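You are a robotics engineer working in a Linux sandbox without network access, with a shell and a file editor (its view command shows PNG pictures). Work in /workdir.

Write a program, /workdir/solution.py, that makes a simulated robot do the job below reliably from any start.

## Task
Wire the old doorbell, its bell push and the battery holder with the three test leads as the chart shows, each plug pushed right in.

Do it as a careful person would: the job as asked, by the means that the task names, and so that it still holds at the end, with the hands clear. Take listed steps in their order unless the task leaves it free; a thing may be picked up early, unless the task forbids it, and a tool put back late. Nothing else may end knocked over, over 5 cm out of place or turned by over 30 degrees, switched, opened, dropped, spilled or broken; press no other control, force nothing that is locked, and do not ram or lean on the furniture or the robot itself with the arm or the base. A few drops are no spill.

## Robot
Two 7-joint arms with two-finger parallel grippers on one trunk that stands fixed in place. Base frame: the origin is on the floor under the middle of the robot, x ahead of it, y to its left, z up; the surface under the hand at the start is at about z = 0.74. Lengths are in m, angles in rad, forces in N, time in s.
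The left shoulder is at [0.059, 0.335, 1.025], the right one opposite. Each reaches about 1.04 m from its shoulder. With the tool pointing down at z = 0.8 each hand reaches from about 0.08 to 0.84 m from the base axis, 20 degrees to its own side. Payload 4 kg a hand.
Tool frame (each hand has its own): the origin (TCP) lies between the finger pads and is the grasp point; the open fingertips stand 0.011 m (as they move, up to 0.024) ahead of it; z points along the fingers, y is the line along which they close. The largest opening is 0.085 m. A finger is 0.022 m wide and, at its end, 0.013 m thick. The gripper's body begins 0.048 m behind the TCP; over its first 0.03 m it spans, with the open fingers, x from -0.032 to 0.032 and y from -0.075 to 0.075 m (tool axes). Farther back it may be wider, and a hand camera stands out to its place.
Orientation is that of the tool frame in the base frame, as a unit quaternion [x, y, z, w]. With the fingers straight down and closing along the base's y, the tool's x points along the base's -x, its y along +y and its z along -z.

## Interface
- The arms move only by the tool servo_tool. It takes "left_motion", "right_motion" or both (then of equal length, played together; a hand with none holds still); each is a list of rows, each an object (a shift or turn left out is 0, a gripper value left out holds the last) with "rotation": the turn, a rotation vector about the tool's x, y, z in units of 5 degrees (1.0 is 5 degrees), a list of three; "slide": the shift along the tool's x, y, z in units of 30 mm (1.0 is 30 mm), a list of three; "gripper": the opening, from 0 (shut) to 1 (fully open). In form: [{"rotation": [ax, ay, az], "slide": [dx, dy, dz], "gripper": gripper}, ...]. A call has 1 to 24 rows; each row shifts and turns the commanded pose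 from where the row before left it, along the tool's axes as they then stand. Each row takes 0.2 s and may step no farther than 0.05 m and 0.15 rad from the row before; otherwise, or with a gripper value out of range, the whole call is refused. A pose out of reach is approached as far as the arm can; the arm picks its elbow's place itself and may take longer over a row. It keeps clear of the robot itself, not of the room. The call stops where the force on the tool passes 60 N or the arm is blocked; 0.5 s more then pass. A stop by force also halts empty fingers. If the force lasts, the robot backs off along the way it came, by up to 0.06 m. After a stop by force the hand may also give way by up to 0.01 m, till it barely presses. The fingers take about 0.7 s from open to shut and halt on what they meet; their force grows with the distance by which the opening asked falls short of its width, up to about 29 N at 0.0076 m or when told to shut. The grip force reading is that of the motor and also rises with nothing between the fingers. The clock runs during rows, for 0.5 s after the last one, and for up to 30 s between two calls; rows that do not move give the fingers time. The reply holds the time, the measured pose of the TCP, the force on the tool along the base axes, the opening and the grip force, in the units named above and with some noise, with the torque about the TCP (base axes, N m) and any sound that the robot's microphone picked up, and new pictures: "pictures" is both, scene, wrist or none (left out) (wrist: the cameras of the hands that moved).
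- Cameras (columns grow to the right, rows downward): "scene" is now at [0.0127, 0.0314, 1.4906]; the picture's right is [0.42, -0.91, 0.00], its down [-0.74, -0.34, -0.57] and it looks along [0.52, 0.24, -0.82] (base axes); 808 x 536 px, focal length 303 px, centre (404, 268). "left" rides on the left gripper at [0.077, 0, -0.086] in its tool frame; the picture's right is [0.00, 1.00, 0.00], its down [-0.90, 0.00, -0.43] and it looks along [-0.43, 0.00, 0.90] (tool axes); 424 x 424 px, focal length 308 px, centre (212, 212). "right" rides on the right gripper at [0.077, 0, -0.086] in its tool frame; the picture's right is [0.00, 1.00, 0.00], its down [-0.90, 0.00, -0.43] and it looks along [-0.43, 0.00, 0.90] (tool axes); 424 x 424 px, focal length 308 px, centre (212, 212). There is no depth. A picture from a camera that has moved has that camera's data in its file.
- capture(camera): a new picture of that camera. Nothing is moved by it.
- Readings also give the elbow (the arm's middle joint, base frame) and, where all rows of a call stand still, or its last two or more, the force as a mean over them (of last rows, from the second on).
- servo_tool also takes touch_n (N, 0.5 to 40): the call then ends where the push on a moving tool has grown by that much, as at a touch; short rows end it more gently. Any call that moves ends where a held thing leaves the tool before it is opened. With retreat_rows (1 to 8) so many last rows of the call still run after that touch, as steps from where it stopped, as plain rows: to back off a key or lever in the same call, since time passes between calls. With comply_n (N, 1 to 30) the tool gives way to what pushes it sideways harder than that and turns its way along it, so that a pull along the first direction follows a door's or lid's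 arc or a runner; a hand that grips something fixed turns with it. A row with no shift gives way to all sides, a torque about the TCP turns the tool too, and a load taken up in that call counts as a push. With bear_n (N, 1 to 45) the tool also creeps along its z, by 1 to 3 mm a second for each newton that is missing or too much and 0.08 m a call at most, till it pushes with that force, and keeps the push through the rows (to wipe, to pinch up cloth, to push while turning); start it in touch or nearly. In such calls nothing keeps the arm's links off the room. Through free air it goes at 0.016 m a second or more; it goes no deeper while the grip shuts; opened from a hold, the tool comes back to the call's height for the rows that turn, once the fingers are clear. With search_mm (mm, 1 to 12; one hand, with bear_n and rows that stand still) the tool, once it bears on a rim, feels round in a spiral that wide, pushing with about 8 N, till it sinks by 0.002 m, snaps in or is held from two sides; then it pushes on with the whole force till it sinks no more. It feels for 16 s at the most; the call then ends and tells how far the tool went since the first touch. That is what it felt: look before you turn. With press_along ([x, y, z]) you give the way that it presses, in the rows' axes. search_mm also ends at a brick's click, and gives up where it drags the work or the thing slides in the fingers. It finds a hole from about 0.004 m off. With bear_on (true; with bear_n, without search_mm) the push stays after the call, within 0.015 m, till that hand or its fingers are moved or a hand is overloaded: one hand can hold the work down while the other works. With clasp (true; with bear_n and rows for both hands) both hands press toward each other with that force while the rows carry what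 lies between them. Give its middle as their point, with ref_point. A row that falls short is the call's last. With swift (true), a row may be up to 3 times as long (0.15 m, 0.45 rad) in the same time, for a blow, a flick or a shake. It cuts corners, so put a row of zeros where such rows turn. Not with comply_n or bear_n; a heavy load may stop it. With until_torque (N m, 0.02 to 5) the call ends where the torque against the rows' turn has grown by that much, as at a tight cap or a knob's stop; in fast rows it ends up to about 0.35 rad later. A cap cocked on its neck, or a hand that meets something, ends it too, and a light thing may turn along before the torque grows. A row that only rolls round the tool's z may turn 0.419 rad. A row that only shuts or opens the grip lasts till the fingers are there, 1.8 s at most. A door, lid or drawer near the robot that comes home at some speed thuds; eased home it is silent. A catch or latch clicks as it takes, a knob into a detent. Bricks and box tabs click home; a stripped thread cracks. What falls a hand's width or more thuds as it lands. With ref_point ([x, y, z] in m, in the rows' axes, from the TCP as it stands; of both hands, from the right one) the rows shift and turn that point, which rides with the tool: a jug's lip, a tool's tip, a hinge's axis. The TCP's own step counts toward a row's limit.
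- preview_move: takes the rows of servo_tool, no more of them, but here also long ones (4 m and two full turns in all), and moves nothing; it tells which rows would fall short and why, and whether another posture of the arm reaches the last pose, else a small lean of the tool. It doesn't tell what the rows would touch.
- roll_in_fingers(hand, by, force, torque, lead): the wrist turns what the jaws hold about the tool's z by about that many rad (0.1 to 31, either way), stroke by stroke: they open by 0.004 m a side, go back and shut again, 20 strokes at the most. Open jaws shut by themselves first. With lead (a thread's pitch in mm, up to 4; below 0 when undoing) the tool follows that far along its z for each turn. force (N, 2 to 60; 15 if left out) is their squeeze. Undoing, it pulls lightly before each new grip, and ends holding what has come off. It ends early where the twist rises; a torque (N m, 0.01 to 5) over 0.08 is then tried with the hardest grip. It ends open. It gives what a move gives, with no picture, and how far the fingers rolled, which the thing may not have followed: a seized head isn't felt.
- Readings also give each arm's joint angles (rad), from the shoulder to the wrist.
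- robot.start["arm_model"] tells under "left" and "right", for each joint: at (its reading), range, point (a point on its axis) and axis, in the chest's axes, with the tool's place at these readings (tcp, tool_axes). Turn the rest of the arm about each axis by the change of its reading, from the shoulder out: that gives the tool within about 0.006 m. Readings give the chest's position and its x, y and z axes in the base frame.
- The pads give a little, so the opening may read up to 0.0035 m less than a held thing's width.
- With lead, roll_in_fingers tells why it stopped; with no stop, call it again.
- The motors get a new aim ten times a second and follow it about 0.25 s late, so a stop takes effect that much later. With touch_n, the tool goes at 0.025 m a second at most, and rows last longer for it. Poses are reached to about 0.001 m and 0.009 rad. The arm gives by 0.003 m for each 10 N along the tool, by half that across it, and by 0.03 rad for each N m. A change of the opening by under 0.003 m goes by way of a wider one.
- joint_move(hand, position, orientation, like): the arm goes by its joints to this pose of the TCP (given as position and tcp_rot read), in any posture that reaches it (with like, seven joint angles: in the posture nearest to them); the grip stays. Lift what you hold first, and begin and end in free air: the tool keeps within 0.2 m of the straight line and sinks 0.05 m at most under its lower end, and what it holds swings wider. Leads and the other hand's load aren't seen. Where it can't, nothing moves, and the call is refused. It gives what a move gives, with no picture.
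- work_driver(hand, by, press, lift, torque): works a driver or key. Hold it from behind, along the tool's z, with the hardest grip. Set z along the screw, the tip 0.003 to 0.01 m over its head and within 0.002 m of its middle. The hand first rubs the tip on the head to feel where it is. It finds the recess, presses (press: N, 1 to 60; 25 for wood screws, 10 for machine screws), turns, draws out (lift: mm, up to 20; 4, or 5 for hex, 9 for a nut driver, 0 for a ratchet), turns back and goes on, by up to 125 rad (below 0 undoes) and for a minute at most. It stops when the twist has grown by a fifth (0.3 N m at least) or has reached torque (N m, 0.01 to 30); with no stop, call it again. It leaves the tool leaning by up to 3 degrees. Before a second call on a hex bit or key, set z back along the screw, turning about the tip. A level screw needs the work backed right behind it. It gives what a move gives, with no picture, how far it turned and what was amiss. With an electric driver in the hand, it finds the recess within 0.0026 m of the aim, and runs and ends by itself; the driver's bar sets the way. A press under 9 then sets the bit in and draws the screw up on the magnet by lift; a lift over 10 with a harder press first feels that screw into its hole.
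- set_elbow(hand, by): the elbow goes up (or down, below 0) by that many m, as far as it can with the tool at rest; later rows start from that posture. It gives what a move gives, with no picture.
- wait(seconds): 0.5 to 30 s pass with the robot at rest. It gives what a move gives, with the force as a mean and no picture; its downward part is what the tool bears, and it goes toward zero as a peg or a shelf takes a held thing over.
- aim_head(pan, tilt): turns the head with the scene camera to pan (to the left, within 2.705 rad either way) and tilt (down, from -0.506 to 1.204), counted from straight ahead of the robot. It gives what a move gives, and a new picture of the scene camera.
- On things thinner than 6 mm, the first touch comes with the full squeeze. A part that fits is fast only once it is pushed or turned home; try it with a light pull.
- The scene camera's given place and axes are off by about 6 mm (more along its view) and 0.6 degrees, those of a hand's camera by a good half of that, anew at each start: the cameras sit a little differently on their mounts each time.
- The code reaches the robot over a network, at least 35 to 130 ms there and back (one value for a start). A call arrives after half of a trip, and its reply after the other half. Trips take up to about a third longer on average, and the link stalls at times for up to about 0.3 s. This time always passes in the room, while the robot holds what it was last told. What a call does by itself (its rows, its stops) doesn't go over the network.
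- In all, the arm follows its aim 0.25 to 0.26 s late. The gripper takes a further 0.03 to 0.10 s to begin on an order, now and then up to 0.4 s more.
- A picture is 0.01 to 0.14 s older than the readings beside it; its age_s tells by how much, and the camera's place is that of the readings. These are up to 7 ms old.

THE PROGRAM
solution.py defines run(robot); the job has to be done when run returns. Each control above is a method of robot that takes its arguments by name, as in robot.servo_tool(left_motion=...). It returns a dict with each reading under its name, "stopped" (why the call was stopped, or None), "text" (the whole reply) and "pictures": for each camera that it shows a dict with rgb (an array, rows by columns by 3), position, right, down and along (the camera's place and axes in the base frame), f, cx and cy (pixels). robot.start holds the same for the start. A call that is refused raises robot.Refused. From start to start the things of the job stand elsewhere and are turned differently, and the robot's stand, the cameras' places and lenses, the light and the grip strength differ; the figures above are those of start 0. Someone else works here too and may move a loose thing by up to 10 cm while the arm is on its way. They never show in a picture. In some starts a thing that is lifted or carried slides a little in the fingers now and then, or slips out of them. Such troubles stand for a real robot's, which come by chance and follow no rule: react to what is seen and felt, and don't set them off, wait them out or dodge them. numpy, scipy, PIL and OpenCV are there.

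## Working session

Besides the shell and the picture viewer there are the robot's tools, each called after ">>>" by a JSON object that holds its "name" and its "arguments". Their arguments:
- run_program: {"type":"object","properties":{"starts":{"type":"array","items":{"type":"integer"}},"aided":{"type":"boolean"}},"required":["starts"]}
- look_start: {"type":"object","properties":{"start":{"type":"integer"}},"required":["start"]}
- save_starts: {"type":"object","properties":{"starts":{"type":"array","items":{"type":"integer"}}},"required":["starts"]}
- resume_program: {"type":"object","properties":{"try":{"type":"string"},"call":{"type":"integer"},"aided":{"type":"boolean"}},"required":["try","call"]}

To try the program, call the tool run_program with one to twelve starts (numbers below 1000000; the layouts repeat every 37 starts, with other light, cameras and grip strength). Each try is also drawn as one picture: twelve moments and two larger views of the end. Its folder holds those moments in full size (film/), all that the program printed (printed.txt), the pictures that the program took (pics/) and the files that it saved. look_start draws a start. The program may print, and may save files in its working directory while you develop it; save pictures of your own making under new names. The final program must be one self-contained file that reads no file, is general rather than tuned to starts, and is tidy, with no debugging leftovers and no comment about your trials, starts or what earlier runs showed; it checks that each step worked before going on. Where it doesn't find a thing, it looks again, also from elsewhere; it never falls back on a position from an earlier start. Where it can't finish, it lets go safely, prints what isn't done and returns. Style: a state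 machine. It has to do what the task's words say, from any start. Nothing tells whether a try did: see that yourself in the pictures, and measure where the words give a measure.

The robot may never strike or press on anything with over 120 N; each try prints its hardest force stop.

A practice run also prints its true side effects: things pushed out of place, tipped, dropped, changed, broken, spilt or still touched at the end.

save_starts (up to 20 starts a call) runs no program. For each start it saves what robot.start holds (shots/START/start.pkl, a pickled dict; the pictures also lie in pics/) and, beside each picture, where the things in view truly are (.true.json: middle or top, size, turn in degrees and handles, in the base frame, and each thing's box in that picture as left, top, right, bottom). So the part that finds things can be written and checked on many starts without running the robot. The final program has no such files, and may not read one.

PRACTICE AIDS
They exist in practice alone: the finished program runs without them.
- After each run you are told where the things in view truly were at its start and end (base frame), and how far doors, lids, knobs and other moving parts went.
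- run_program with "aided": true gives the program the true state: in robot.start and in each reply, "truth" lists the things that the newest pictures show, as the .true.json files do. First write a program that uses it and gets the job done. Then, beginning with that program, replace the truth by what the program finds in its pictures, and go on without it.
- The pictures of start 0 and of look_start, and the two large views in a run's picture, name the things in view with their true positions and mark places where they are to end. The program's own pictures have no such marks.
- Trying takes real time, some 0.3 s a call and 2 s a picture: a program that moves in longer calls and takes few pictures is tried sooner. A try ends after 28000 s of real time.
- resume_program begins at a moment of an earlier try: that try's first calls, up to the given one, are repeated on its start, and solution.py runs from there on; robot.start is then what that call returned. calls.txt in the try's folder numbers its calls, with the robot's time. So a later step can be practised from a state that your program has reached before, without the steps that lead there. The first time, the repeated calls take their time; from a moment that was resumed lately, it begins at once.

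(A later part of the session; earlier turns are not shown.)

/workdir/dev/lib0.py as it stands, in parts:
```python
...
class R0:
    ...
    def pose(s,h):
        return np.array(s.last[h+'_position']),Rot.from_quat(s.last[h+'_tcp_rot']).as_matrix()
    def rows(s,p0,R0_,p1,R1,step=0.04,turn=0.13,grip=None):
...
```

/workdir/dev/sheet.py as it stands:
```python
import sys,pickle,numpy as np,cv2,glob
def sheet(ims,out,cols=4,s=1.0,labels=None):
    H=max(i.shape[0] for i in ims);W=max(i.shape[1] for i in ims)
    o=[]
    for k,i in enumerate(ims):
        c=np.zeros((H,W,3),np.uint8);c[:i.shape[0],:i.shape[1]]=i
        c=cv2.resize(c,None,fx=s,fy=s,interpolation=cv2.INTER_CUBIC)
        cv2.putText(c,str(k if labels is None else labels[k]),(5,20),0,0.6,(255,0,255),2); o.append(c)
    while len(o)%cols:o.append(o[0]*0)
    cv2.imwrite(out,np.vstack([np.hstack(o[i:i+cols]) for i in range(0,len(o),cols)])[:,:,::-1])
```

View /workdir/view/a.png

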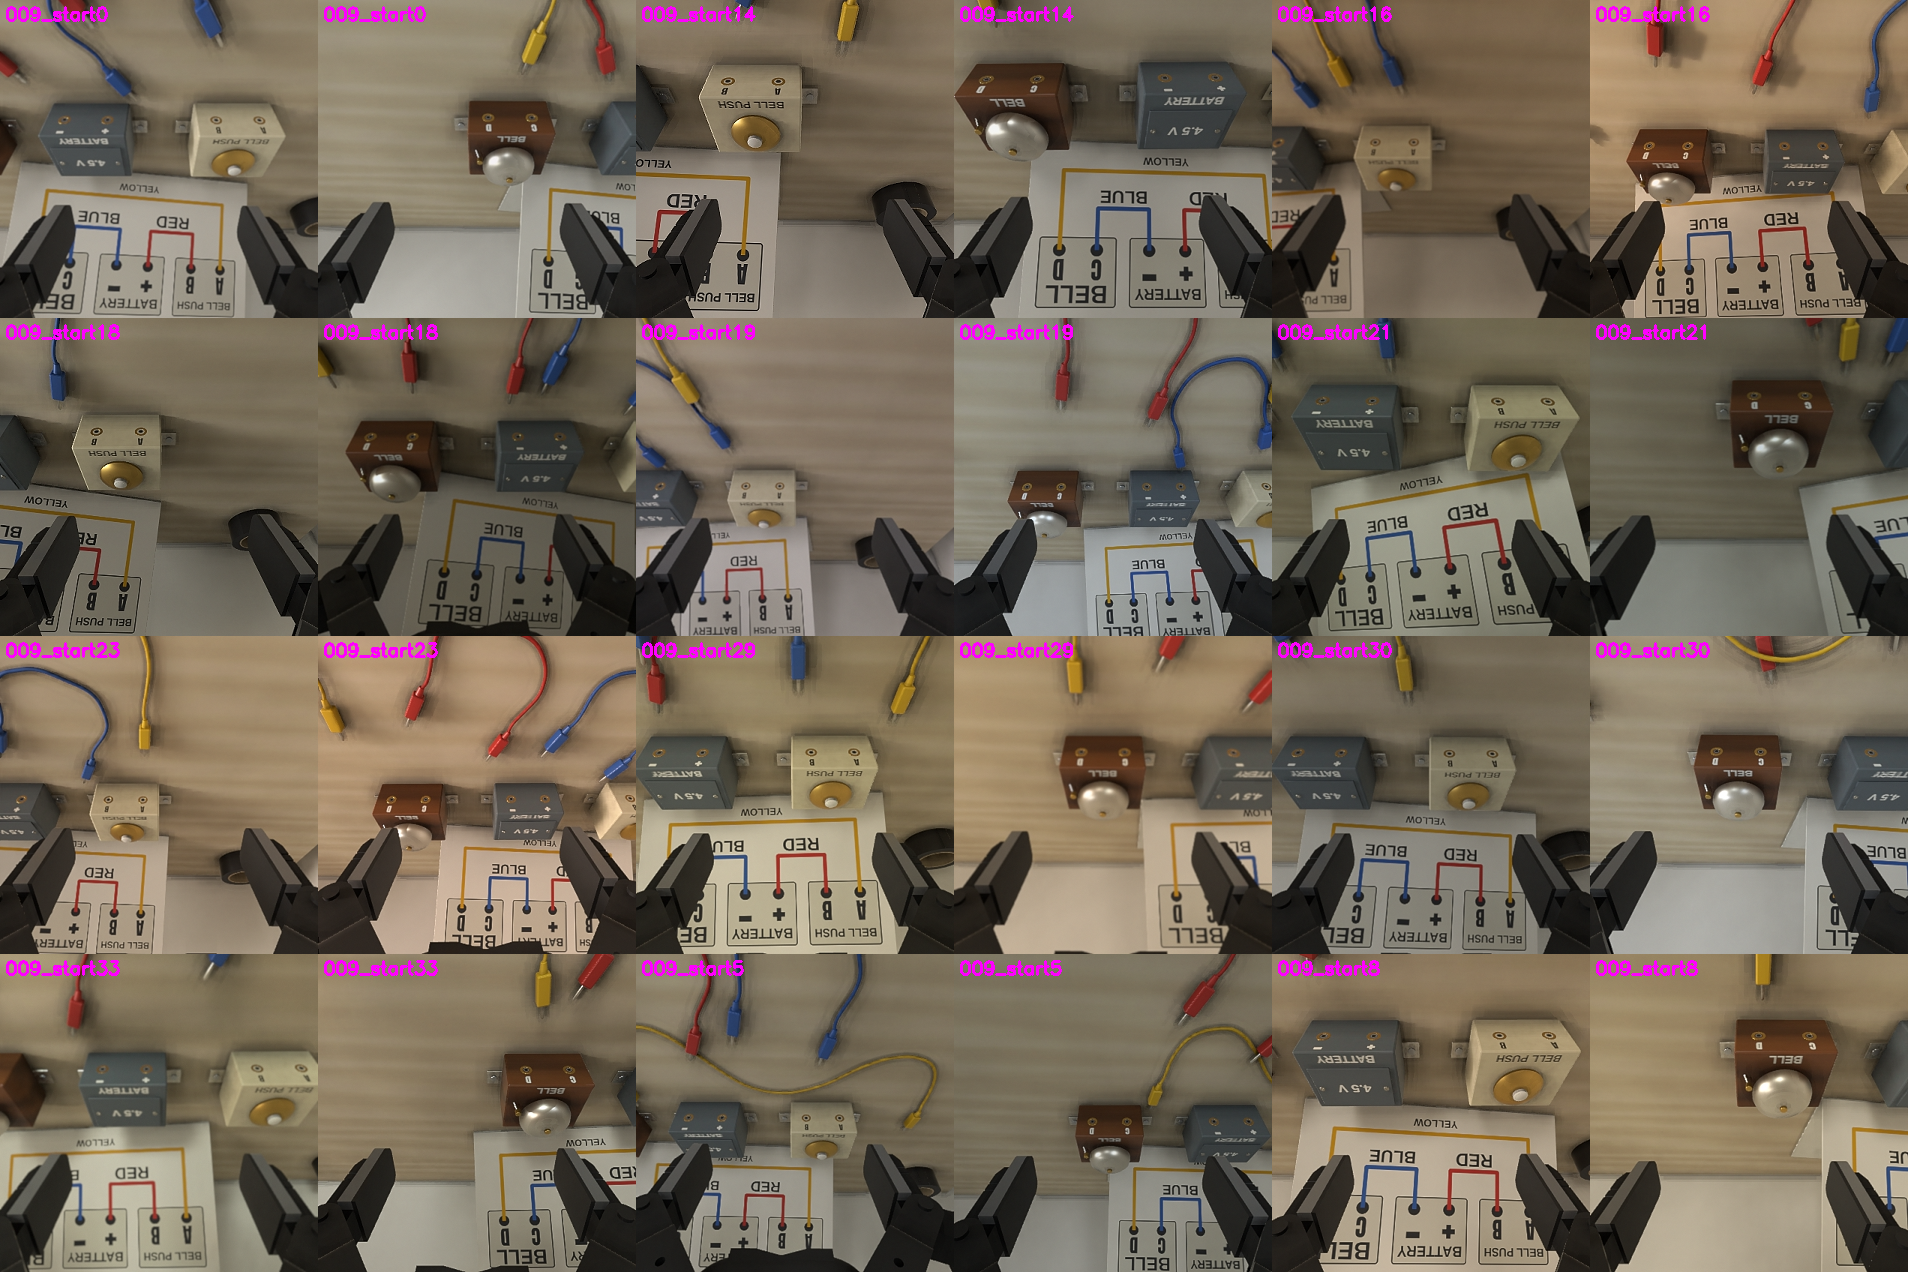

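```bash
cd /workdir; cat > dev/col.py <<'E'
import pickle,json,numpy as np,cv2
np.set_printoptions(suppress=True,precision=2,linewidth=160)
out={k:[] for k in 'rby'};tabs=[]
H=np.zeros((400,400))
for s in range(37):
    d=pickle.load(open(f'shots/{s}/start.pkl','rb'));t=json.load(open(f'shots/{s}/pics/000_scene.true.json'))
    for c in('left','right'):
        p=d['pictures'][c];im=p['rgb'].astype(np.float32)
        tab=np.median(im[40:250].reshape(-1,3),0);tabs.append(tab)
        n=(cv2.GaussianBlur(im,(0,0),1)+4)/(tab+4)
        a=np.log(n[...,0]/n[...,1]);b=np.log(n[...,2]/n[...,1])
        ok=n.max(2)>.3
        H+=np.histogram2d(b[ok],a[ok],400,[[-2,2],[-2,2]])[0]
        for x in t['things']:
            if 'plug' not in x['name']: continue
            y=np.radians(x['yaw']+90);P=np.array(x['centre'])-0.0095*np.array([np.cos(y),np.sin(y),0])
            q=P-p['position'];u=q@p['right']/(q@p['along'])*p['f']+212;v=q@p['down']/(q@p['along'])*p['f']+212
            if not(25<u<400 and 25<v<240): continue
            w=n[int(v)-14:int(v)+14,int(u)-14:int(u)+14].reshape(-1,3);aa=np.log(w[:,0]/w[:,1]);bb=np.log(w[:,2]/w[:,1])
            k=x['name'][0];sc={'r':aa,'b':bb-aa,'y':-bb}[k];i=np.argsort(-sc)[:100]
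            out[k].append(np.r_[np.median(aa[i]),np.median(bb[i]),np.median(w[i],0)])
for k in out: print(k,len(out[k]));print(np.percentile(out[k],[0,5,50,95,100],axis=0))
print(np.percentile(tabs,[0,5,50,95,100],axis=0))
im=cv2.resize(np.uint8(np.clip(np.log1p(H)*25,0,255)),(800,800));im=cv2.applyColorMap(im,cv2.COLORMAP_TURBO)
for k in range(0,800,100): im[k]=im[k]//2+60;im[:,k]=im[:,k]//2+60
cv2.imwrite('view/a.png',im)
E
python3 dev/col.py
```

```text
r 90
[[0.86 0.01 0.74 0.28 0.29]
 [0.89 0.03 0.84 0.3  0.32]
 [0.96 0.07 0.94 0.36 0.38]
 [1.04 0.1  1.04 0.41 0.46]
 [1.07 0.12 1.06 0.45 0.51]]
b 70
[[-0.53  0.61  0.29  0.48  0.94]
 [-0.5   0.65  0.31  0.52  1.02]
 [-0.46  0.69  0.35  0.56  1.12]
 [-0.43  0.71  0.41  0.63  1.22]
 [-0.38  0.72  0.45  0.68  1.33]]
y 56
[[ 0.1  -1.17  1.    0.85  0.29]
 [ 0.11 -1.1   1.04  0.91  0.31]
 [ 0.13 -1.03  1.12  0.98  0.35]
 [ 0.15 -0.96  1.23  1.08  0.4 ]
 [ 0.15 -0.93  1.26  1.1   0.41]]
[[102.    94.    69.  ]
 [108.65  98.95  79.65]
 [139.   125.5  100.5 ]
 [170.85 151.35 123.  ]
 [187.   165.   132.  ]]
```

View /workdir/view/a.png

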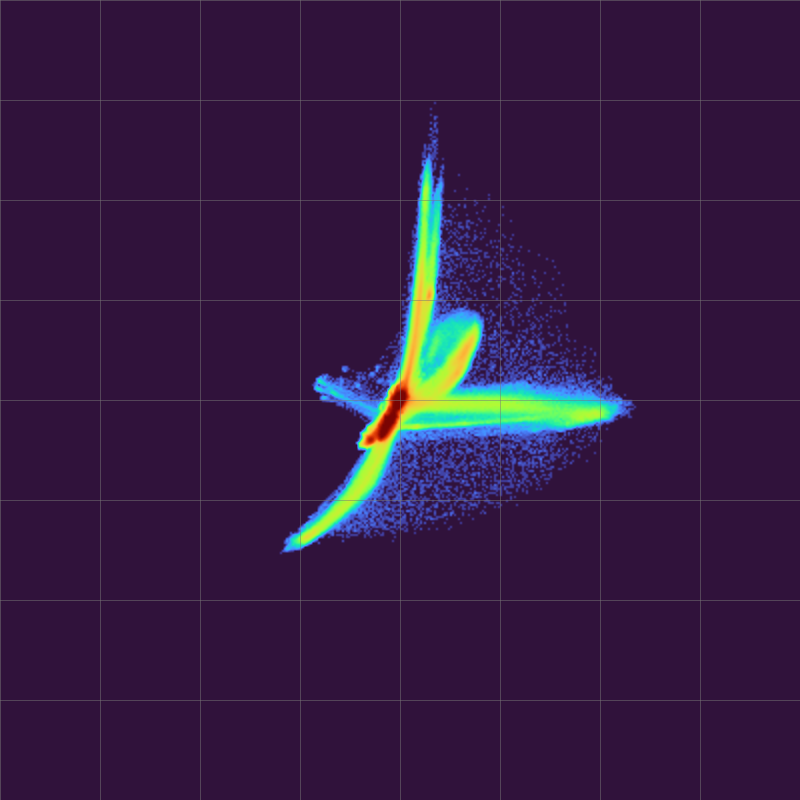

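```bash
mkdir -p /workdir/dev/parts; cd /workdir/dev/parts; cat > 00_head.py <<'E'
"""Wire the doorbell test circuit: three leads, six banana plugs, six sockets.

The hand cameras find the sockets and are calibrated on them. Then one plug at
a time is found, gripped from above, measured in the fingers and pushed in until
it snaps home. `Job` at the end of the file is the state machine.
"""
from collections import Counter
from dataclasses import dataclass, replace
from enum import Enum, auto
from itertools import combinations, product

import cv2
import numpy as np
from scipy import ndimage
from scipy.optimize import least_squares, minimize
from scipy.spatial.transform import Rotation

# Sizes of the things, in m.
TABLE_Z = 0.74
SOCKET_HEIGHT = 0.035
SOCKET_SPACING = 0.054
RING_RADII = (0.0025, 0.0045, 0.0075)    # hole, inner and outer edge of the brass
DEVICE_SIZE = (0.075, 0.100, 0.063)      # depth, width, height
BODY_LENGTH, BODY_WIDTH, BODY_ROUNDING = 0.030, 0.014, 0.0013
PIN_LENGTH, BOOT_LENGTH, BOOT_RADII = 0.0185, 0.012, (0.0044, 0.003)
CABLE_RADIUS = 0.0022
FULL_OPENING = 0.085

COLOURS = ("red", "blue", "yellow")
TERMINALS = ("bell push A", "bell push B", "battery +", "battery -", "bell C", "bell D")
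# The chart: the colour of the lead at each of the terminals above.
CHART = ("yellow", "red", "red", "blue", "blue", "yellow")

UP = np.array([0.0, 0.0, 1.0])


# ---------------------------------------------------------------- geometry

def heading(yaw):
    return np.array([np.cos(yaw), np.sin(yaw), 0.0])


def wrap(angle):
    return (angle + np.pi) % (2 * np.pi) - np.pi


def frame(yaw, pitch=0.0, roll=0.0):
    """Axes with x at this yaw, raised by pitch, and rolled about x."""
    return Rotation.from_euler("ZYX", [yaw, -pitch, roll]).as_matrix()


def grid(*axes):
    """All points with these coordinates, as rows."""
    return np.array(list(product(*axes)), float)


def outline_distance(pixels, corners):
    """Signed distance of pixels from the convex hull of corners; below 0 inside."""
    start = corners[cv2.convexHull(corners.astype(np.float32), returnPoints=False).ravel()]
    edge = np.roll(start, -1, axis=0) - start
    dx, dy = pixels[:, :1] - start[:, 0], pixels[:, 1:] - start[:, 1]
    along = np.clip((dx * edge[:, 0] + dy * edge[:, 1]) / ((edge ** 2).sum(1) + 1e-12), 0, 1)
    distance = np.sqrt(((dx - along * edge[:, 0]) ** 2 + (dy - along * edge[:, 1]) ** 2).min(1))
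    inside = (edge[:, 0] * dy - edge[:, 1] * dx >= 0).all(1)
    return np.where(inside, -distance, distance)


@dataclass
class Box:
    """A box from corner `low` to corner `high`, in the given origin and axes."""
    origin: np.ndarray
    axes: np.ndarray
    low: tuple
    high: tuple

    def points(self, step=1.0):
        ticks = [np.linspace(a, b, 2 + int(abs(b - a) / step)) for a, b in zip(self.low, self.high)]
        return self.origin + np.stack(np.meshgrid(*ticks), -1).reshape(-1, 3) @ self.axes.T

    def distance(self, points):
        """Signed distance of the points from the box; below 0 inside."""
        local = (points - self.origin) @ self.axes
        out = np.maximum(np.minimum(self.low, self.high) - local,
                         local - np.maximum(self.low, self.high))
        return np.linalg.norm(np.maximum(out, 0), axis=-1) + np.minimum(out.max(-1), 0)


@dataclass
class Pose:
    """A pose of the tool. At yaw 0 its camera looks ahead; tilt swings the tips forward."""
    position: np.ndarray
    yaw: float = 0.0
    tilt: float = 0.0

    @property
    def axes(self):
        return frame(self.yaw, self.tilt) * [-1, 1, -1]

    def shifted(self, by):
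        return replace(self, position=self.position + by)


def tip_reach(opening):
    """How far the fingertips stand ahead of the TCP at this opening."""
    return np.sqrt(0.0575 ** 2 - (opening / 2 - 0.0055) ** 2) - 0.0335


def finger_boxes(position, axes, opening):
    tip, half = tip_reach(opening), opening / 2
    return [Box(position, axes, (-0.011, side * half, tip - 0.0375),
                (0.011, side * (half + 0.0135), tip)) for side in (1, -1)]


def hand_boxes(pose, opening):
    """Fingers, knuckles, links, palm and camera."""
    tip, half = tip_reach(opening), opening / 2
    parts = [((-0.014, -half - 0.022, tip - 0.048), (0.014, half + 0.022, tip - 0.038)),
             ((-0.018, -half - 0.036, tip - 0.070), (0.018, half + 0.036, tip - 0.046)),
             ((-0.020, -0.068, -0.085), (0.020, 0.068, -0.050)),
             ((-0.037, -0.043, -0.140), (0.037, 0.043, -0.060)),
             ((0.060, -0.020, -0.115), (0.100, 0.020, -0.075))]
    return (finger_boxes(pose.position, pose.axes, opening)
            + [Box(pose.position, pose.axes, low, high) for low, high in parts])

E
cat > 10_view.py <<'E'

# ---------------------------------------------------------------- pictures

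class View:
    """A picture with its camera; `mount` corrects the camera's place and turn."""

    def __init__(self, picture, mount=np.zeros(6)):
        self.picture = picture
        self.rgb = picture["rgb"]
        self.focal = picture["f"]
        self.centre = np.array([picture["cx"], picture["cy"]]) - 0.5
        left, _, right = np.linalg.svd(
            np.array([picture["right"], picture["down"], picture["along"]]).T)
        given = left @ right
        self.position = picture["position"] + given @ mount[:3]
        self.axes = given @ Rotation.from_rotvec(mount[3:]).as_matrix()

    def depth(self, points):
        return (points - self.position) @ self.axes[:, 2]

    def project(self, points):
        local = (points - self.position) @ self.axes
        return local[..., :2] / np.maximum(local[..., 2:], 1e-3) * self.focal + self.centre

    def on_level(self, pixels, z):
        """Where the rays through the pixels come down to the height z."""
        flat = (np.asarray(pixels) - self.centre) / self.focal
        rays = np.concatenate([flat, np.ones_like(flat[..., :1])], -1) @ self.axes.T
        return self.position + rays * (z - self.position[2]) / np.minimum(rays[..., 2:], -1e-3)

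    def sample(self, image, points, outside=0.0):
        """The image's values at the points (an array of rows, or a grid of them)."""
        pixels = np.moveaxis(self.project(points)[..., ::-1], -1, 0)
        if image.ndim == 2:
            return ndimage.map_coordinates(image, pixels, order=1, cval=outside)
        return np.stack([ndimage.map_coordinates(image[..., k], pixels, order=1, cval=outside)
                         for k in range(image.shape[2])], -1)

    def covered(self, shapes, margin=0):
        """Mask of the pixels covered by convex shapes, each given by its corners."""
        mask = np.zeros(self.rgb.shape[:2], np.uint8)
        for corners in shapes:
            if self.depth(corners).min() > 0.01:
                hull = cv2.convexHull(np.round(self.project(corners)).astype(np.int32))
                cv2.fillConvexPoly(mask, hull, 1)
        return cv2.dilate(mask, np.ones((2 * margin + 1,) * 2, np.uint8)) > 0


def ramp(value, low, high):
    return np.clip((value - low) / (high - low), 0, 1)


class ColourView(View):
    """A view split into the leads' colours, judged against the table's colour."""

    def __init__(self, picture, mount, table_colour, fingers):
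        super().__init__(picture, mount)
        self.relative = (self.rgb.astype(np.float32) + 4) / (table_colour + 4).astype(np.float32)
        smooth = cv2.GaussianBlur(self.relative, (0, 0), 0.6)
        reddish = np.log(smooth[..., 0] / smooth[..., 1])
        bluish = np.log(smooth[..., 2] / smooth[..., 1])
        lit = ramp(smooth.max(2), 0.22, 0.34)
        self.masks = {
            "red": ramp(reddish + 0.8 * np.minimum(bluish, 0.1), 0.25, 0.6) * lit,
            "blue": ramp(0.7 * bluish - 0.45 * reddish, 0.27, 0.48) * lit,
            "yellow": ramp(-bluish - 1.2 * np.maximum(reddish - 0.15, 0), 0.3, 0.68) * lit}
        self.hidden = self.covered([box.points() for box in fingers], 2) | (lit < 0.5)

    def trusted(self, colour):
        """Weight of each pixel as evidence for or against this colour."""
        others = sum(mask for name, mask in self.masks.items() if name != colour) > 0.4
        return 1.0 - (ndimage.binary_dilation(others, iterations=1) | self.hidden)

E
cat > 20_sockets.py <<'E'

# ---------------------------------------------------------------- sockets

RING_STEP = 0.00075


def ring_cues(view):
    """Two images in which a socket stands out: brassiness and brightness."""
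    rgb = view.rgb.astype(np.float32)
    rgb *= 128 / np.median(rgb[:rgb.shape[0] // 2].reshape(-1, 3), axis=0)
    return (rgb[..., 0] + rgb[..., 1]) / 2 - rgb[..., 2], rgb.mean(2)


def ring_scores(view, xs, ys):
    """How much each place (x, y) at socket height looks like a ring facing the robot."""
    ticks = np.arange(-14, 15) * RING_STEP
    radius = np.hypot(*np.meshgrid(ticks, ticks))
    hole, inner, outer = RING_RADII
    brass = cv2.GaussianBlur(np.float32((radius > inner) & (radius < outer)), (0, 0), 1.2)
    dark = cv2.GaussianBlur(np.float32(radius > hole), (0, 0), 1.5)[9:-9, 9:-9]
    span = np.concatenate([ys[0] + ticks[:14], ys, ys[-1] + ticks[15:]])
    y, z = np.meshgrid(span, TABLE_Z + SOCKET_HEIGHT + ticks)
    brassy, bright = ring_cues(view)
    scores = []
    for x in xs:
        face = np.stack([np.full_like(y, x), y, z], -1)
        ring = cv2.matchTemplate(view.sample(brassy, face), brass, cv2.TM_CCOEFF_NORMED)[0]
        middle = view.sample(bright, face[9:-9, 9:-9])
        centre = cv2.matchTemplate(middle, dark, cv2.TM_CCOEFF_NORMED)[0]
        scores.append(np.maximum(ring, 0) * (0.6 + 0.4 * np.clip(centre, 0, 1)))
    return np.array(scores)


def socket_pairs(view):
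    """Middles of the socket pairs in a view, each with a score."""
    xs, ys = np.arange(0.45, 0.92, 0.0015), np.arange(-0.6, 0.6, RING_STEP)
    single = ndimage.maximum_filter(ring_scores(view, xs, ys), (5, 5))
    half = round(SOCKET_SPACING / 2 / RING_STEP)
    pair = np.minimum(np.roll(single, half, 1), np.roll(single, -half, 1))
    pair = ndimage.gaussian_filter(pair, 1.0)
    peaks = np.argwhere((pair == ndimage.maximum_filter(pair, (21, 41))) & (pair > 0.35))
    return [(np.array([xs[i], ys[j], TABLE_Z + SOCKET_HEIGHT]), pair[i, j]) for i, j in peaks]


def device_row(pairs):
    """The middles of the best three evenly spaced pairs in a row, from the left; or None."""
    best, best_score = None, 0.0
    for triple in combinations(sorted(pairs, key=lambda pair: -pair[0][1]), 3):
        left, middle, right = (pair[0] for pair in triple)
        width = left - right
        score = sum(pair[1] for pair in triple)
        if (0.24 < width[1] < 0.56 and abs(width[0]) < 0.3 * width[1]
                and np.linalg.norm((left + right) / 2 - middle) < 0.035 and score > best_score):
            best, best_score = np.array([left, middle, right]), score
    return best


def ring_pixel(view, guess, leeway):
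    """The pixel of the centre of the socket ring near `guess`, or None."""
    xs = guess[0] + np.arange(-leeway, leeway, 0.001)
    ys = guess[1] + np.arange(-leeway, leeway, RING_STEP)
    scores = ring_scores(view, xs, ys)
    i, j = np.unravel_index(scores.argmax(), scores.shape)
    if scores[i, j] < 0.5:
        return None
    rough = np.array([xs[i], ys[j], TABLE_Z + SOCKET_HEIGHT])
    ticks = np.arange(-27, 28) / 3000
    disc = grid([0.0], ticks, ticks)
    disc = disc[np.linalg.norm(disc, axis=1) < ticks[-1]]
    band = (np.linalg.norm(disc, axis=1) * 3000 + 0.5).astype(int)
    image = cv2.GaussianBlur(view.rgb.astype(np.float32), (0, 0), 0.6)

    def centre(shift_mm):
        return rough + np.r_[0, shift_mm] / 1000

    def asymmetry(shift_mm):
        values = view.sample(image, centre(shift_mm) + disc)
        means = np.stack([np.bincount(band, v) for v in values.T], 1) / np.bincount(band)[:, None]
        return np.abs(values - means[band]).mean()

    shift = minimize(asymmetry, [0, 0], method="Nelder-Mead", options={
        "initial_simplex": [[0, 0], [0.6, 0], [0, 0.6]], "xatol": 0.01, "fatol": 1.0}).x
    return view.project(centre(shift)) if np.linalg.norm(shift) < 2.5 else None


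def adjust(sightings, sockets):
    """Fit the six sockets and both camera mounts to (hand, picture, socket, pixel) sightings.

    Gives the sockets, the mounts by hand and each sighting's error in pixels.
    """
    def unpack(values):
        return values[12:].reshape(6, 3), {"left": values[:6], "right": values[6:12]}

    def errors(values):
        places, mounts = unpack(values)
        return np.array([View(picture, mounts[hand]).project(places[k]) - pixel
                         for hand, picture, k, pixel in sightings])

    def residuals(values):
        places, _ = unpack(values)
        return np.concatenate([
            errors(values).ravel() / 0.15,
            values[:12] / np.tile([0.008] * 3 + [0.015] * 3, 2),
            (places[:, 2] - places[:, 2].mean()) / 0.0003,
            (places[:, 2] - TABLE_Z - SOCKET_HEIGHT) / 0.002,
            (np.linalg.norm(places[::2] - places[1::2], axis=1) - SOCKET_SPACING) / 0.0003,
            (places - sockets).ravel() / 0.05])

    values = np.concatenate([np.zeros(12), sockets.ravel()])
    for loss in ("soft_l1", "cauchy"):
        values = least_squares(residuals, values, loss=loss, f_scale=2.0, x_scale=0.001).x
    return *unpack(values), np.linalg.norm(errors(values), axis=1)


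class Board:
    """The three devices, known by their six sockets (from the left)."""

    def __init__(self, sockets):
        self.sockets = sockets
        self.table_z = sockets[:, 2].mean() - SOCKET_HEIGHT
        self.origin = np.r_[sockets[:, :2].mean(0), self.table_z]
        self.yaw = self.facing(sockets[0], sockets[-1])
        self.axes = frame(self.yaw)
        depth, width, height = DEVICE_SIZE
        self.boxes = []
        for left, right in zip(sockets[::2], sockets[1::2]):
            foot = np.r_[(left + right)[:2] / 2, self.table_z]
            axes = frame(self.facing(left, right))
            self.boxes += [
                Box(foot, axes, (0, -width / 2, 0), (depth, width / 2, height)),
                Box(foot, axes, (0.012, -0.036, 0), (depth, 0.036, 0.098)),        # button, gong
                Box(foot, axes, (0.024, -0.072, 0), (0.050, 0.072, 0.006))]        # screw tabs
        self.behind = Box(self.origin, self.axes, (depth, -0.5, 0), (0.4, 0.5, 0.3))  # the chart

    @staticmethod
    def facing(left, right):
        return np.arctan2(right[0] - left[0], left[1] - right[1])

    def socket_yaw(self, k):
        return self.facing(self.sockets[k - k % 2], self.sockets[k - k % 2 + 1])

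    def local(self, points):
        """Points as (beyond the devices' fronts, left of the middle, above the table)."""
        return (points - self.origin) @ self.axes

    def place(self, ahead, left, height):
        return self.origin + self.axes @ [ahead, left, height]

E
cat > 30_plugs.py <<'E'

# ---------------------------------------------------------------- plugs

BODY_CORE = grid(*[(-size / 2 + BODY_ROUNDING, size / 2 - BODY_ROUNDING)
                   for size in (BODY_LENGTH, BODY_WIDTH, BODY_WIDTH)])
BOOT = np.array([(-BODY_LENGTH / 2 - back, radius * np.cos(angle), radius * np.sin(angle))
                 for back, radius in zip((0, BOOT_LENGTH), BOOT_RADII)
                 for angle in np.arange(12) * np.pi / 6])
TIP_AHEAD = BODY_LENGTH / 2 + PIN_LENGTH
BOOT_BEHIND = BODY_LENGTH / 2 + BOOT_LENGTH


@dataclass
class Plug:
    """A plug: the middle of its body, and its axes with x along the pin."""
    colour: str
    centre: np.ndarray
    axes: np.ndarray
    match: float = 0.0

    @property
    def yaw(self):
        return np.arctan2(self.axes[1, 0], self.axes[0, 0])

    @property
    def pitch(self):
        return np.arcsin(np.clip(self.axes[2, 0], -1, 1))

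    def along(self, distance):
        return self.centre + self.axes[:, 0] * distance

    def box(self, behind=BOOT_BEHIND, ahead=BODY_LENGTH / 2):
        half = BODY_WIDTH / 2
        return Box(self.centre, self.axes, (-behind, -half, -half), (ahead, half, half))

    def distance_in(self, view, pixels):
        """Signed distance of the pixels from the plug's outline in the view."""
        scale = view.focal / max(view.depth(self.centre), 0.02)
        body, boot = (outline_distance(pixels, view.project(self.centre + shape @ self.axes.T))
                      for shape in (BODY_CORE, BOOT))
        return np.minimum(body - BODY_ROUNDING * scale, boot)


class Patch:
    """The pixels round a plug in one view, to compare outlines with."""

    def __init__(self, view, plug, radius=0.034):
        self.view = view
        self.scale = view.focal / max(view.depth(plug.centre), 0.02)
        height, width = view.rgb.shape[:2]
        stride = 1 + int(self.scale / 1800)
        ticks = np.arange(-int(radius * self.scale), int(radius * self.scale) + 1, stride)
        offsets = np.stack(np.meshgrid(ticks, ticks), -1).reshape(-1, 2)
        offsets = offsets[np.linalg.norm(offsets, axis=1) <= ticks[-1]]
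        pixels = np.round(view.project(plug.along(-0.004))).astype(int) + offsets
        u, v = np.clip(pixels, 0, [width - 1, height - 1]).T
        self.pixels = pixels.astype(float)
        self.seen = view.masks[plug.colour][v, u]
        self.weight = view.trusted(plug.colour)[v, u] * (u == pixels[:, 0]) * (v == pixels[:, 1])

    def misfit(self, plug):
        """Per pixel: drawn less seen colour. Stray colour far outside weighs little."""
        distance = plug.distance_in(self.view, self.pixels)
        drawn = 0.5 - 0.5 * np.tanh(distance / 1.2)
        return (drawn - self.seen) * self.weight

    def agreement(self, plug):
        """(match of the outline from 0 to 1, share of the plug that is in sight)."""
        distance = plug.distance_in(self.view, self.pixels)
        inside, rim = distance < 0, (distance > 0) & (distance < 0.004 * self.scale)
        visible = (self.weight * inside).sum()
        filled = (self.seen * self.weight * inside).sum()
        spilt = (self.seen * self.weight * rim).sum()
        return filled / (visible + spilt + 1), visible / (inside.sum() + 1)


def fit_plug(views, guess, build, spread):
    """Fit a plug's outline to the views. build(values) makes the plug from its free
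    values; these start at 0 and are expected within `spread`."""
    patches = [Patch(view, guess) for view in views]
    spread = np.array(spread)

    def residuals(scaled):
        plug = build(scaled * spread)
        return np.concatenate([patch.misfit(plug) for patch in patches] + [scaled])

    def jacobian(scaled):
        base = residuals(scaled)
        return np.stack([(residuals(scaled + step) - base) / 0.004
                         for step in 0.004 * np.eye(len(scaled))], 1)

    scaled = least_squares(residuals, np.zeros(len(spread)), jacobian, ftol=1e-4, max_nfev=25).x
    plug = build(scaled * spread)
    match, visible = np.array([patch.agreement(plug) for patch in patches]).T
    plug.match = float(match @ visible / (visible.sum() + 1e-6) * ramp(visible.max(), 0.2, 0.5))
    return plug


def fit_flat(views, guess):
    """Fit place and yaw of a plug, keeping its height."""
    def build(v):
        return Plug(guess.colour, guess.centre + [v[0], v[1], 0], frame(guess.yaw + v[2]))
    return fit_plug(views, guess, build, (0.01, 0.01, 0.5))


def fit_free(views, guess):
    """Fit the whole pose of a plug; that takes two views."""
    def build(v):
        return Plug(guess.colour, guess.centre + v[:3],
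                    frame(guess.yaw + v[3], guess.pitch + v[4], v[5]))
    return fit_plug(views, guess, build, (0.01, 0.01, 0.003, 0.5, 0.06, 0.1))


def loose_plugs(view, colour, board, skip, near=None):
    """Plugs of a colour on the table, best first, but for the pixels of the mask `skip`."""
    level = board.table_z + BODY_WIDTH / 2
    mask = (view.masks[colour] > 0.5) & ~skip
    bridged = mask | (ndimage.binary_closing(mask, iterations=4) & (view.trusted(colour) < 0.5))
    thickness = ndimage.distance_transform_edt(bridged)
    pixels = np.argwhere(thickness > 2)[:, ::-1]
    places = view.on_level(pixels, level)
    radii = thickness[pixels[:, 1], pixels[:, 0]] * view.depth(places) / view.focal
    local = board.local(places)
    keep = (radii > 0.0042) & (local[:, 0] < 0.085) & (np.abs(local[:, 1]) < 0.6)
    if near is not None:
        keep &= np.linalg.norm(places - near, axis=1) < 0.05
    places, radii, found = places[keep], radii[keep], []
    while len(places) and len(found) < 5:
        group = np.linalg.norm(places - places[radii.argmax()], axis=1) < 0.02
        core = group & (radii > 0.75 * radii.max())
        middle = places[core].mean(0)
        places, radii = places[~group], radii[~group]
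        turned = [Plug(colour, middle, frame(yaw)) for yaw in np.radians(np.arange(0, 180, 15))]
        patch = Patch(view, turned[0])
        plug = min(turned, key=lambda trial: np.sum(patch.misfit(trial) ** 2))
        ends = (fit_flat([view], replace(plug, axes=frame(plug.yaw + turn))) for turn in (0, np.pi))
        found.append(max(ends, key=lambda trial: trial.match))
    return distinct([plug for plug in found if plug.match > 0.55])


def distinct(plugs):
    """The plugs, best first, without those that are a better one seen again."""
    kept = []
    for plug in sorted(plugs, key=lambda plug: -plug.match):
        if all(np.linalg.norm(plug.centre - other.centre) > 0.0135 for other in kept):
            kept.append(plug)
    return kept

E
cd /workdir; cat dev/parts/{00,10,20,30}*.py > dev/core.py
cat > dev/t_ring.py <<'E'
import sys,time; sys.path.insert(0,'dev')
from sheet import *
from core import *
np.set_printoptions(suppress=True,precision=3,linewidth=160)
for d in sorted(glob.glob('runs/009_start*/log.pkl')):
    L=pickle.load(open(d,'rb'));t=time.time()
    pairs=[p for l in L[:2] for p in socket_pairs(View(l[2]))]
    print(d[9:16],'%.1fs'%(time.time()-t),' '.join('(%.3f %.3f|%.2f)'%(p[0],p[1],s) for p,s in pairs), device_row(pairs) is not None)
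E
python3 dev/t_ring.py
```

```text
start0/ 2.8s (0.624 0.068|0.76) (0.624 0.262|0.87) (0.623 -0.118|0.51) (0.732 -0.312|0.37) (0.764 -0.236|0.35) (0.765 -0.214|0.39) True
start14 2.7s (0.569 0.113|0.63) (0.566 -0.079|0.81) (0.567 -0.272|0.49) True
start16 2.6s (0.668 0.108|0.82) (0.674 -0.274|0.43) (0.674 -0.080|0.84) True
start18 2.6s (0.615 0.111|0.70) (0.624 -0.266|0.54) (0.624 -0.079|0.77) True
start19 2.6s (0.681 0.218|0.36) (0.681 0.238|0.36) (0.683 0.314|0.36) (0.684 0.292|0.37) (0.725 0.108|0.90) (0.728 0.251|0.35) (0.797 0.248|0.37) (0.852 0.278|0.37) (0.611 -0.071|0.38) (0.728 -0.271|0.56) (0.728 -0.079|0.85) (0.893 -0.457|0.35) True
start21 2.8s (0.570 0.070|0.77) (0.570 0.261|0.62) (0.567 -0.124|0.47) (0.719 -0.346|0.36) (0.719 -0.279|0.35) (0.887 -0.279|0.37) (0.890 -0.252|0.36) True
start23 2.8s (0.675 0.291|0.35) (0.714 0.110|0.79) (0.719 -0.080|0.82) (0.720 -0.269|0.43) True
start29 2.8s (0.620 0.019|0.83) (0.620 0.208|0.83) (0.620 -0.170|0.52) True
start30 2.6s (0.620 0.022|0.77) (0.621 0.211|0.78) (0.617 -0.175|0.55) (0.725 -0.356|0.36) (0.728 -0.320|0.36) (0.728 -0.280|0.36) (0.756 -0.318|0.37) (0.758 -0.287|0.38) True
start33 2.6s (0.618 0.310|0.75) (0.620 0.117|0.78) (0.621 -0.072|0.37) (0.731 -0.296|0.37) (0.731 -0.233|0.37) True
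start5/ 2.7s (0.713 0.020|0.85) (0.714 0.204|0.80) (0.723 -0.167|0.53) (0.723 0.027|0.87) (0.770 -0.376|0.38) (0.774 -0.321|0.40) True
start8/ 2.8s (0.570 0.260|0.69) (0.572 0.069|0.77) (0.572 -0.122|0.42) (0.690 -0.305|0.37) (0.690 -0.287|0.36) (0.722 -0.268|0.35) True
```

```bash
cd /workdir; sed -i 's|return (rgb\[..., 0\] + rgb\[..., 1\]) / 2 - rgb\[..., 2\], rgb.mean(2)|return rgb @ np.float32([-0.3, 1.3, -1]), rgb.mean(2)|; s|(pair > 0.35)|(pair > 0.48)|' dev/parts/20_sockets.py;  cat dev/parts/{00,10,20,30}*.py > dev/core.py; python3 dev/t_ring.py
cat > dev/t_plug.py <<'E'
import sys,time,json; sys.path.insert(0,'dev')
from sheet import *
from core import *
np.set_printoptions(suppress=True,precision=3,linewidth=160)
ims=[]
for d in sorted(glob.glob('runs/009_start*/log.pkl')):
    L=pickle.load(open(d,'rb'));s=int(d.split('start')[1].split('/')[0])
    row=device_row([p for l in L[:2] for p in socket_pairs(View(l[2]))])
    board=Board(np.array([m+[0,e*.027,0] for m in row for e in(1,-1)]))
    T=[x for x in json.load(open(f'shots/{s}/pics/000_scene.true.json'))['things'] if 'plug' in x['name']]
    out=[];t=time.time()
    for l in L[2:]:
        h=l[1];pic=l[2]
        v=ColourView(pic,np.zeros(6),np.median(pic['rgb'][:200].reshape(-1,3),0),finger_boxes(np.array(l[3][h+'_position']),Rotation.from_quat(l[3][h+'_tcp_rot']).as_matrix(),.085))
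        skip=v.covered([b.points() for b in board.boxes[::3]+board.boxes[1::3]])
        im=v.rgb.copy()
        for c in COLOURS:
            for p in loose_plugs(v,c,board,skip):
                tt=min([x for x in T if x['name'].startswith(c)],key=lambda x:np.linalg.norm(x['centre']-p.along(.0095)))
                out.append('%s %.0fmm %.0f° %.2f'%(c[0],1000*np.linalg.norm((tt['centre']-p.along(.0095))[:2]),np.degrees(wrap(p.yaw-np.radians(tt['yaw']+90))),p.match))
                q=np.round(v.project(np.array([p.centre,p.along(.034)]))).astype(int);cv2.arrowedLine(im,q[0],q[1],(0,255,0),1)
        ims.append(im)
    print(s,'%.1fs'%(time.time()-t),' | '.join(out))
sheet(ims,'view/a.png',6,.75)
E
python3 dev/t_plug.py
```

```text
start0/ 2.6s (0.624 0.068|0.76) (0.624 0.261|0.82) (0.623 -0.118|0.66) True
start14 2.6s (0.569 0.113|0.61) (0.566 -0.079|0.81) (0.567 -0.272|0.65) True
start16 2.8s (0.668 0.108|0.74) (0.674 -0.274|0.63) (0.674 -0.081|0.85) True
start18 2.8s (0.617 0.111|0.66) (0.624 -0.266|0.71) (0.624 -0.079|0.75) True
start19 2.7s (0.725 0.108|0.86) (0.728 -0.271|0.71) (0.728 -0.079|0.85) True
start21 2.7s (0.570 0.070|0.76) (0.570 0.261|0.54) (0.567 -0.124|0.66) True
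start23 2.6s (0.714 0.110|0.75) (0.719 -0.080|0.83) (0.720 -0.269|0.66) True
start29 2.7s (0.620 0.019|0.83) (0.620 0.208|0.77) (0.620 -0.170|0.70) True
start30 2.6s (0.620 0.022|0.78) (0.621 0.211|0.72) (0.617 -0.175|0.69) True
start33 2.7s (0.618 0.310|0.64) (0.620 0.117|0.78) (0.621 -0.072|0.59) True
start5/ 2.6s (0.713 0.020|0.85) (0.714 0.204|0.73) (0.723 -0.167|0.71) (0.723 0.027|0.86) True
start8/ 2.6s (0.570 0.260|0.65) (0.572 0.069|0.77) (0.572 -0.122|0.57) True
0 4.1s r 3mm 0° 0.89 | r 2mm 1° 0.88 | b 2mm 1° 0.90 | b 3mm -0° 0.88 | y 4mm -1° 0.85 | r 3mm -1° 0.90 | y 3mm -1° 0.86
14 2.4s b 4mm 2° 0.92 | b 3mm 0° 0.86 | y 4mm 2° 0.77 | r 4mm -0° 0.92 | y 3mm -1° 0.83
16 3.4s b 4mm -0° 0.87 | b 2mm 2° 0.85 | y 3mm 2° 0.86 | r 4mm 0° 0.92 | r 2mm 1° 0.90 | b 2mm -0° 0.92 | y 3mm 1° 0.89 | y 5mm 0° 0.88
18 2.7s b 2mm -0° 0.86 | y 4mm 0° 0.80 | r 4mm 1° 0.89 | r 5mm -0° 0.83 | b 3mm 1° 0.91 | b 2mm 1° 0.91 | y 9mm 0° 0.82
19 3.1s b 4mm -1° 0.88 | b 3mm 1° 0.87 | y 3mm 0° 0.86 | r 4mm 1° 0.91 | r 5mm -0° 0.89 | b 5mm 1° 0.91 | b 5mm 0° 0.90 | y 5mm -0° 0.89 | y 5mm -0° 0.89
21 3.5s r 1mm 1° 0.92 | b 1mm -0° 0.89 | b 1mm -0° 0.86 | r 4mm 1° 0.90 | r 4mm 0° 0.88 | b 4mm 0° 0.92 | y 3mm 0° 0.88
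23 2.5s b 5mm -2° 0.85 | b 4mm -1° 0.85 | y 4mm -1° 0.81 | r 1mm 1° 0.89 | r 1mm 1° 0.88 | b 2mm 0° 0.90 | b 3mm 1° 0.90 | y 1mm -1° 0.85
29 3.2s r 1mm 0° 0.89 | b 3mm -2° 0.90 | b 2mm 0° 0.89 | y 2mm 1° 0.84 | r 1mm 0° 0.91 | r 3mm 0° 0.90 | b 4mm -1° 0.91 | y 1mm -0° 0.84
30 3.9s r 3mm 1° 0.94 | b 1mm -2° 0.91 | b 2mm -1° 0.89 | y 2mm -0° 0.83 | r 3mm -0° 0.89 | r 4mm -1° 0.89 | b 4mm -1° 0.91 | y 7mm -1° 0.88
33 4.1s r 4mm 0° 0.88 | b 5mm -0° 0.90 | b 3mm 1° 0.90 | y 2mm -2° 0.90 | r 3mm -0° 0.91 | y 3mm -0° 0.89
5 2.5s r 4mm -0° 0.87 | b 5mm 1° 0.88 | b 4mm -2° 0.84 | r 7mm 0° 0.92 | r 5mm 0° 0.89 | y 5mm -1° 0.88
8 3.2s r 2mm 1° 0.89 | b 2mm 2° 0.94 | y 2mm 1° 0.86 | r 1mm -0° 0.91 | y 3mm -0° 0.84
```

```bash
cd /workdir; cat > dev/t_dim.py <<'E'
import sys,time,json; sys.path.insert(0,'dev')
from sheet import *
from core import *
import core
np.set_printoptions(suppress=True,precision=4,linewidth=160)
m=np.array([0.0053,0.0007,-0.0028,-0.0046,-0.0042,0.0029])
def cv(l):
    h=l[1];return ColourView(l[2],m,np.array([138,116,90.]),finger_boxes(np.array(l[3][h+'_position']),Rotation.from_quat(l[3][h+'_tcp_rot']).as_matrix(),l[3][h+'_opening']))
def over(v,p,w=55):
    c=v.project(p.centre).astype(int);S=4
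    im=cv2.copyMakeBorder(v.rgb,w,w,w,w,0)[c[1]:c[1]+2*w,c[0]:c[0]+2*w]
    im=cv2.resize(im,None,fx=S,fy=S,interpolation=cv2.INTER_CUBIC)
    g=(np.arange(2*w*S)+.5)/S-.5-w;px=np.stack(np.meshgrid(g+c[0],g+c[1]),-1).reshape(-1,2)
    d=p.distance_in(v,px).reshape(2*w*S,-1);im[np.abs(d)<.13]=(0,255,0)
    q=((v.project(p.along(TIP_AHEAD))-c+w+.5)*S).astype(int);cv2.circle(im,q,3,(255,0,255),-1)
    return im
if __name__=='__main__':
    L=pickle.load(open('runs/005_start3/log.pkl','rb'));V=[cv(l) for l in L];ims=[]
    for col,c,yaw,ks in [('blue',(0.682,0.226),-1,(0,1,2,3)),('blue',(0.679,0.106),-1,(4,5,6,7)),('red',(0.627,0.033),6,(4,5,6,7)),('yellow',(0.688,0.343),-3,(0,2))]:
        g=Plug(col,np.r_[c,.747]-heading(np.radians(yaw))*.0095,frame(np.radians(yaw)));t=time.time()
        p=fit_free([V[k] for k in ks],g);print(col,p.along(.0095),np.degrees([p.yaw,p.pitch]),p.match,time.time()-t)
        ims+=[over(V[k],p) for k in ks[-2:]]
        for k in ks: q=fit_flat([V[k]],g);print('   ',q.along(.0095),np.degrees(q.yaw).round(1),round(q.match,2))
    sheet(ims,'view/a.png',4)
E
python3 dev/t_dim.py
```

```text
blue [0.6821 0.2262 0.7464] [-1.0515  0.5182] 0.9104340888428595 0.5486671924591064
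    [0.6819 0.2262 0.747 ] -0.7 0.92
    [0.6816 0.2258 0.747 ] -0.9 0.91
    [0.6817 0.2264 0.747 ] -1.3 0.89
    [0.6816 0.2262 0.747 ] -1.1 0.92
blue [0.6794 0.106  0.7466] [-1.8014  0.5755] 0.9121702946572428 0.5857625007629395
    [0.6789 0.1061 0.747 ] -2.1 0.9
    [0.6793 0.1055 0.747 ] -1.2 0.91
    [0.6793 0.106  0.747 ] -1.5 0.92
    [0.6786 0.1057 0.747 ] -1.5 0.92
red [0.6277 0.0327 0.7463] [6.0881 0.3168] 0.9217975901168786 0.6474215984344482
    [0.6272 0.0333 0.747 ] 6.4 0.91
    [0.6276 0.0322 0.747 ] 6.2 0.91
    [0.6276 0.0331 0.747 ] 5.9 0.9
    [0.6273 0.0327 0.747 ] 5.8 0.96
yellow [0.6887 0.3431 0.7465] [-3.7187  3.8483] 0.9119168017007607 0.23658084869384766
    [0.688  0.3426 0.747 ] -2.1 0.9
    [0.6879 0.343  0.747 ] -2.1 0.91
```

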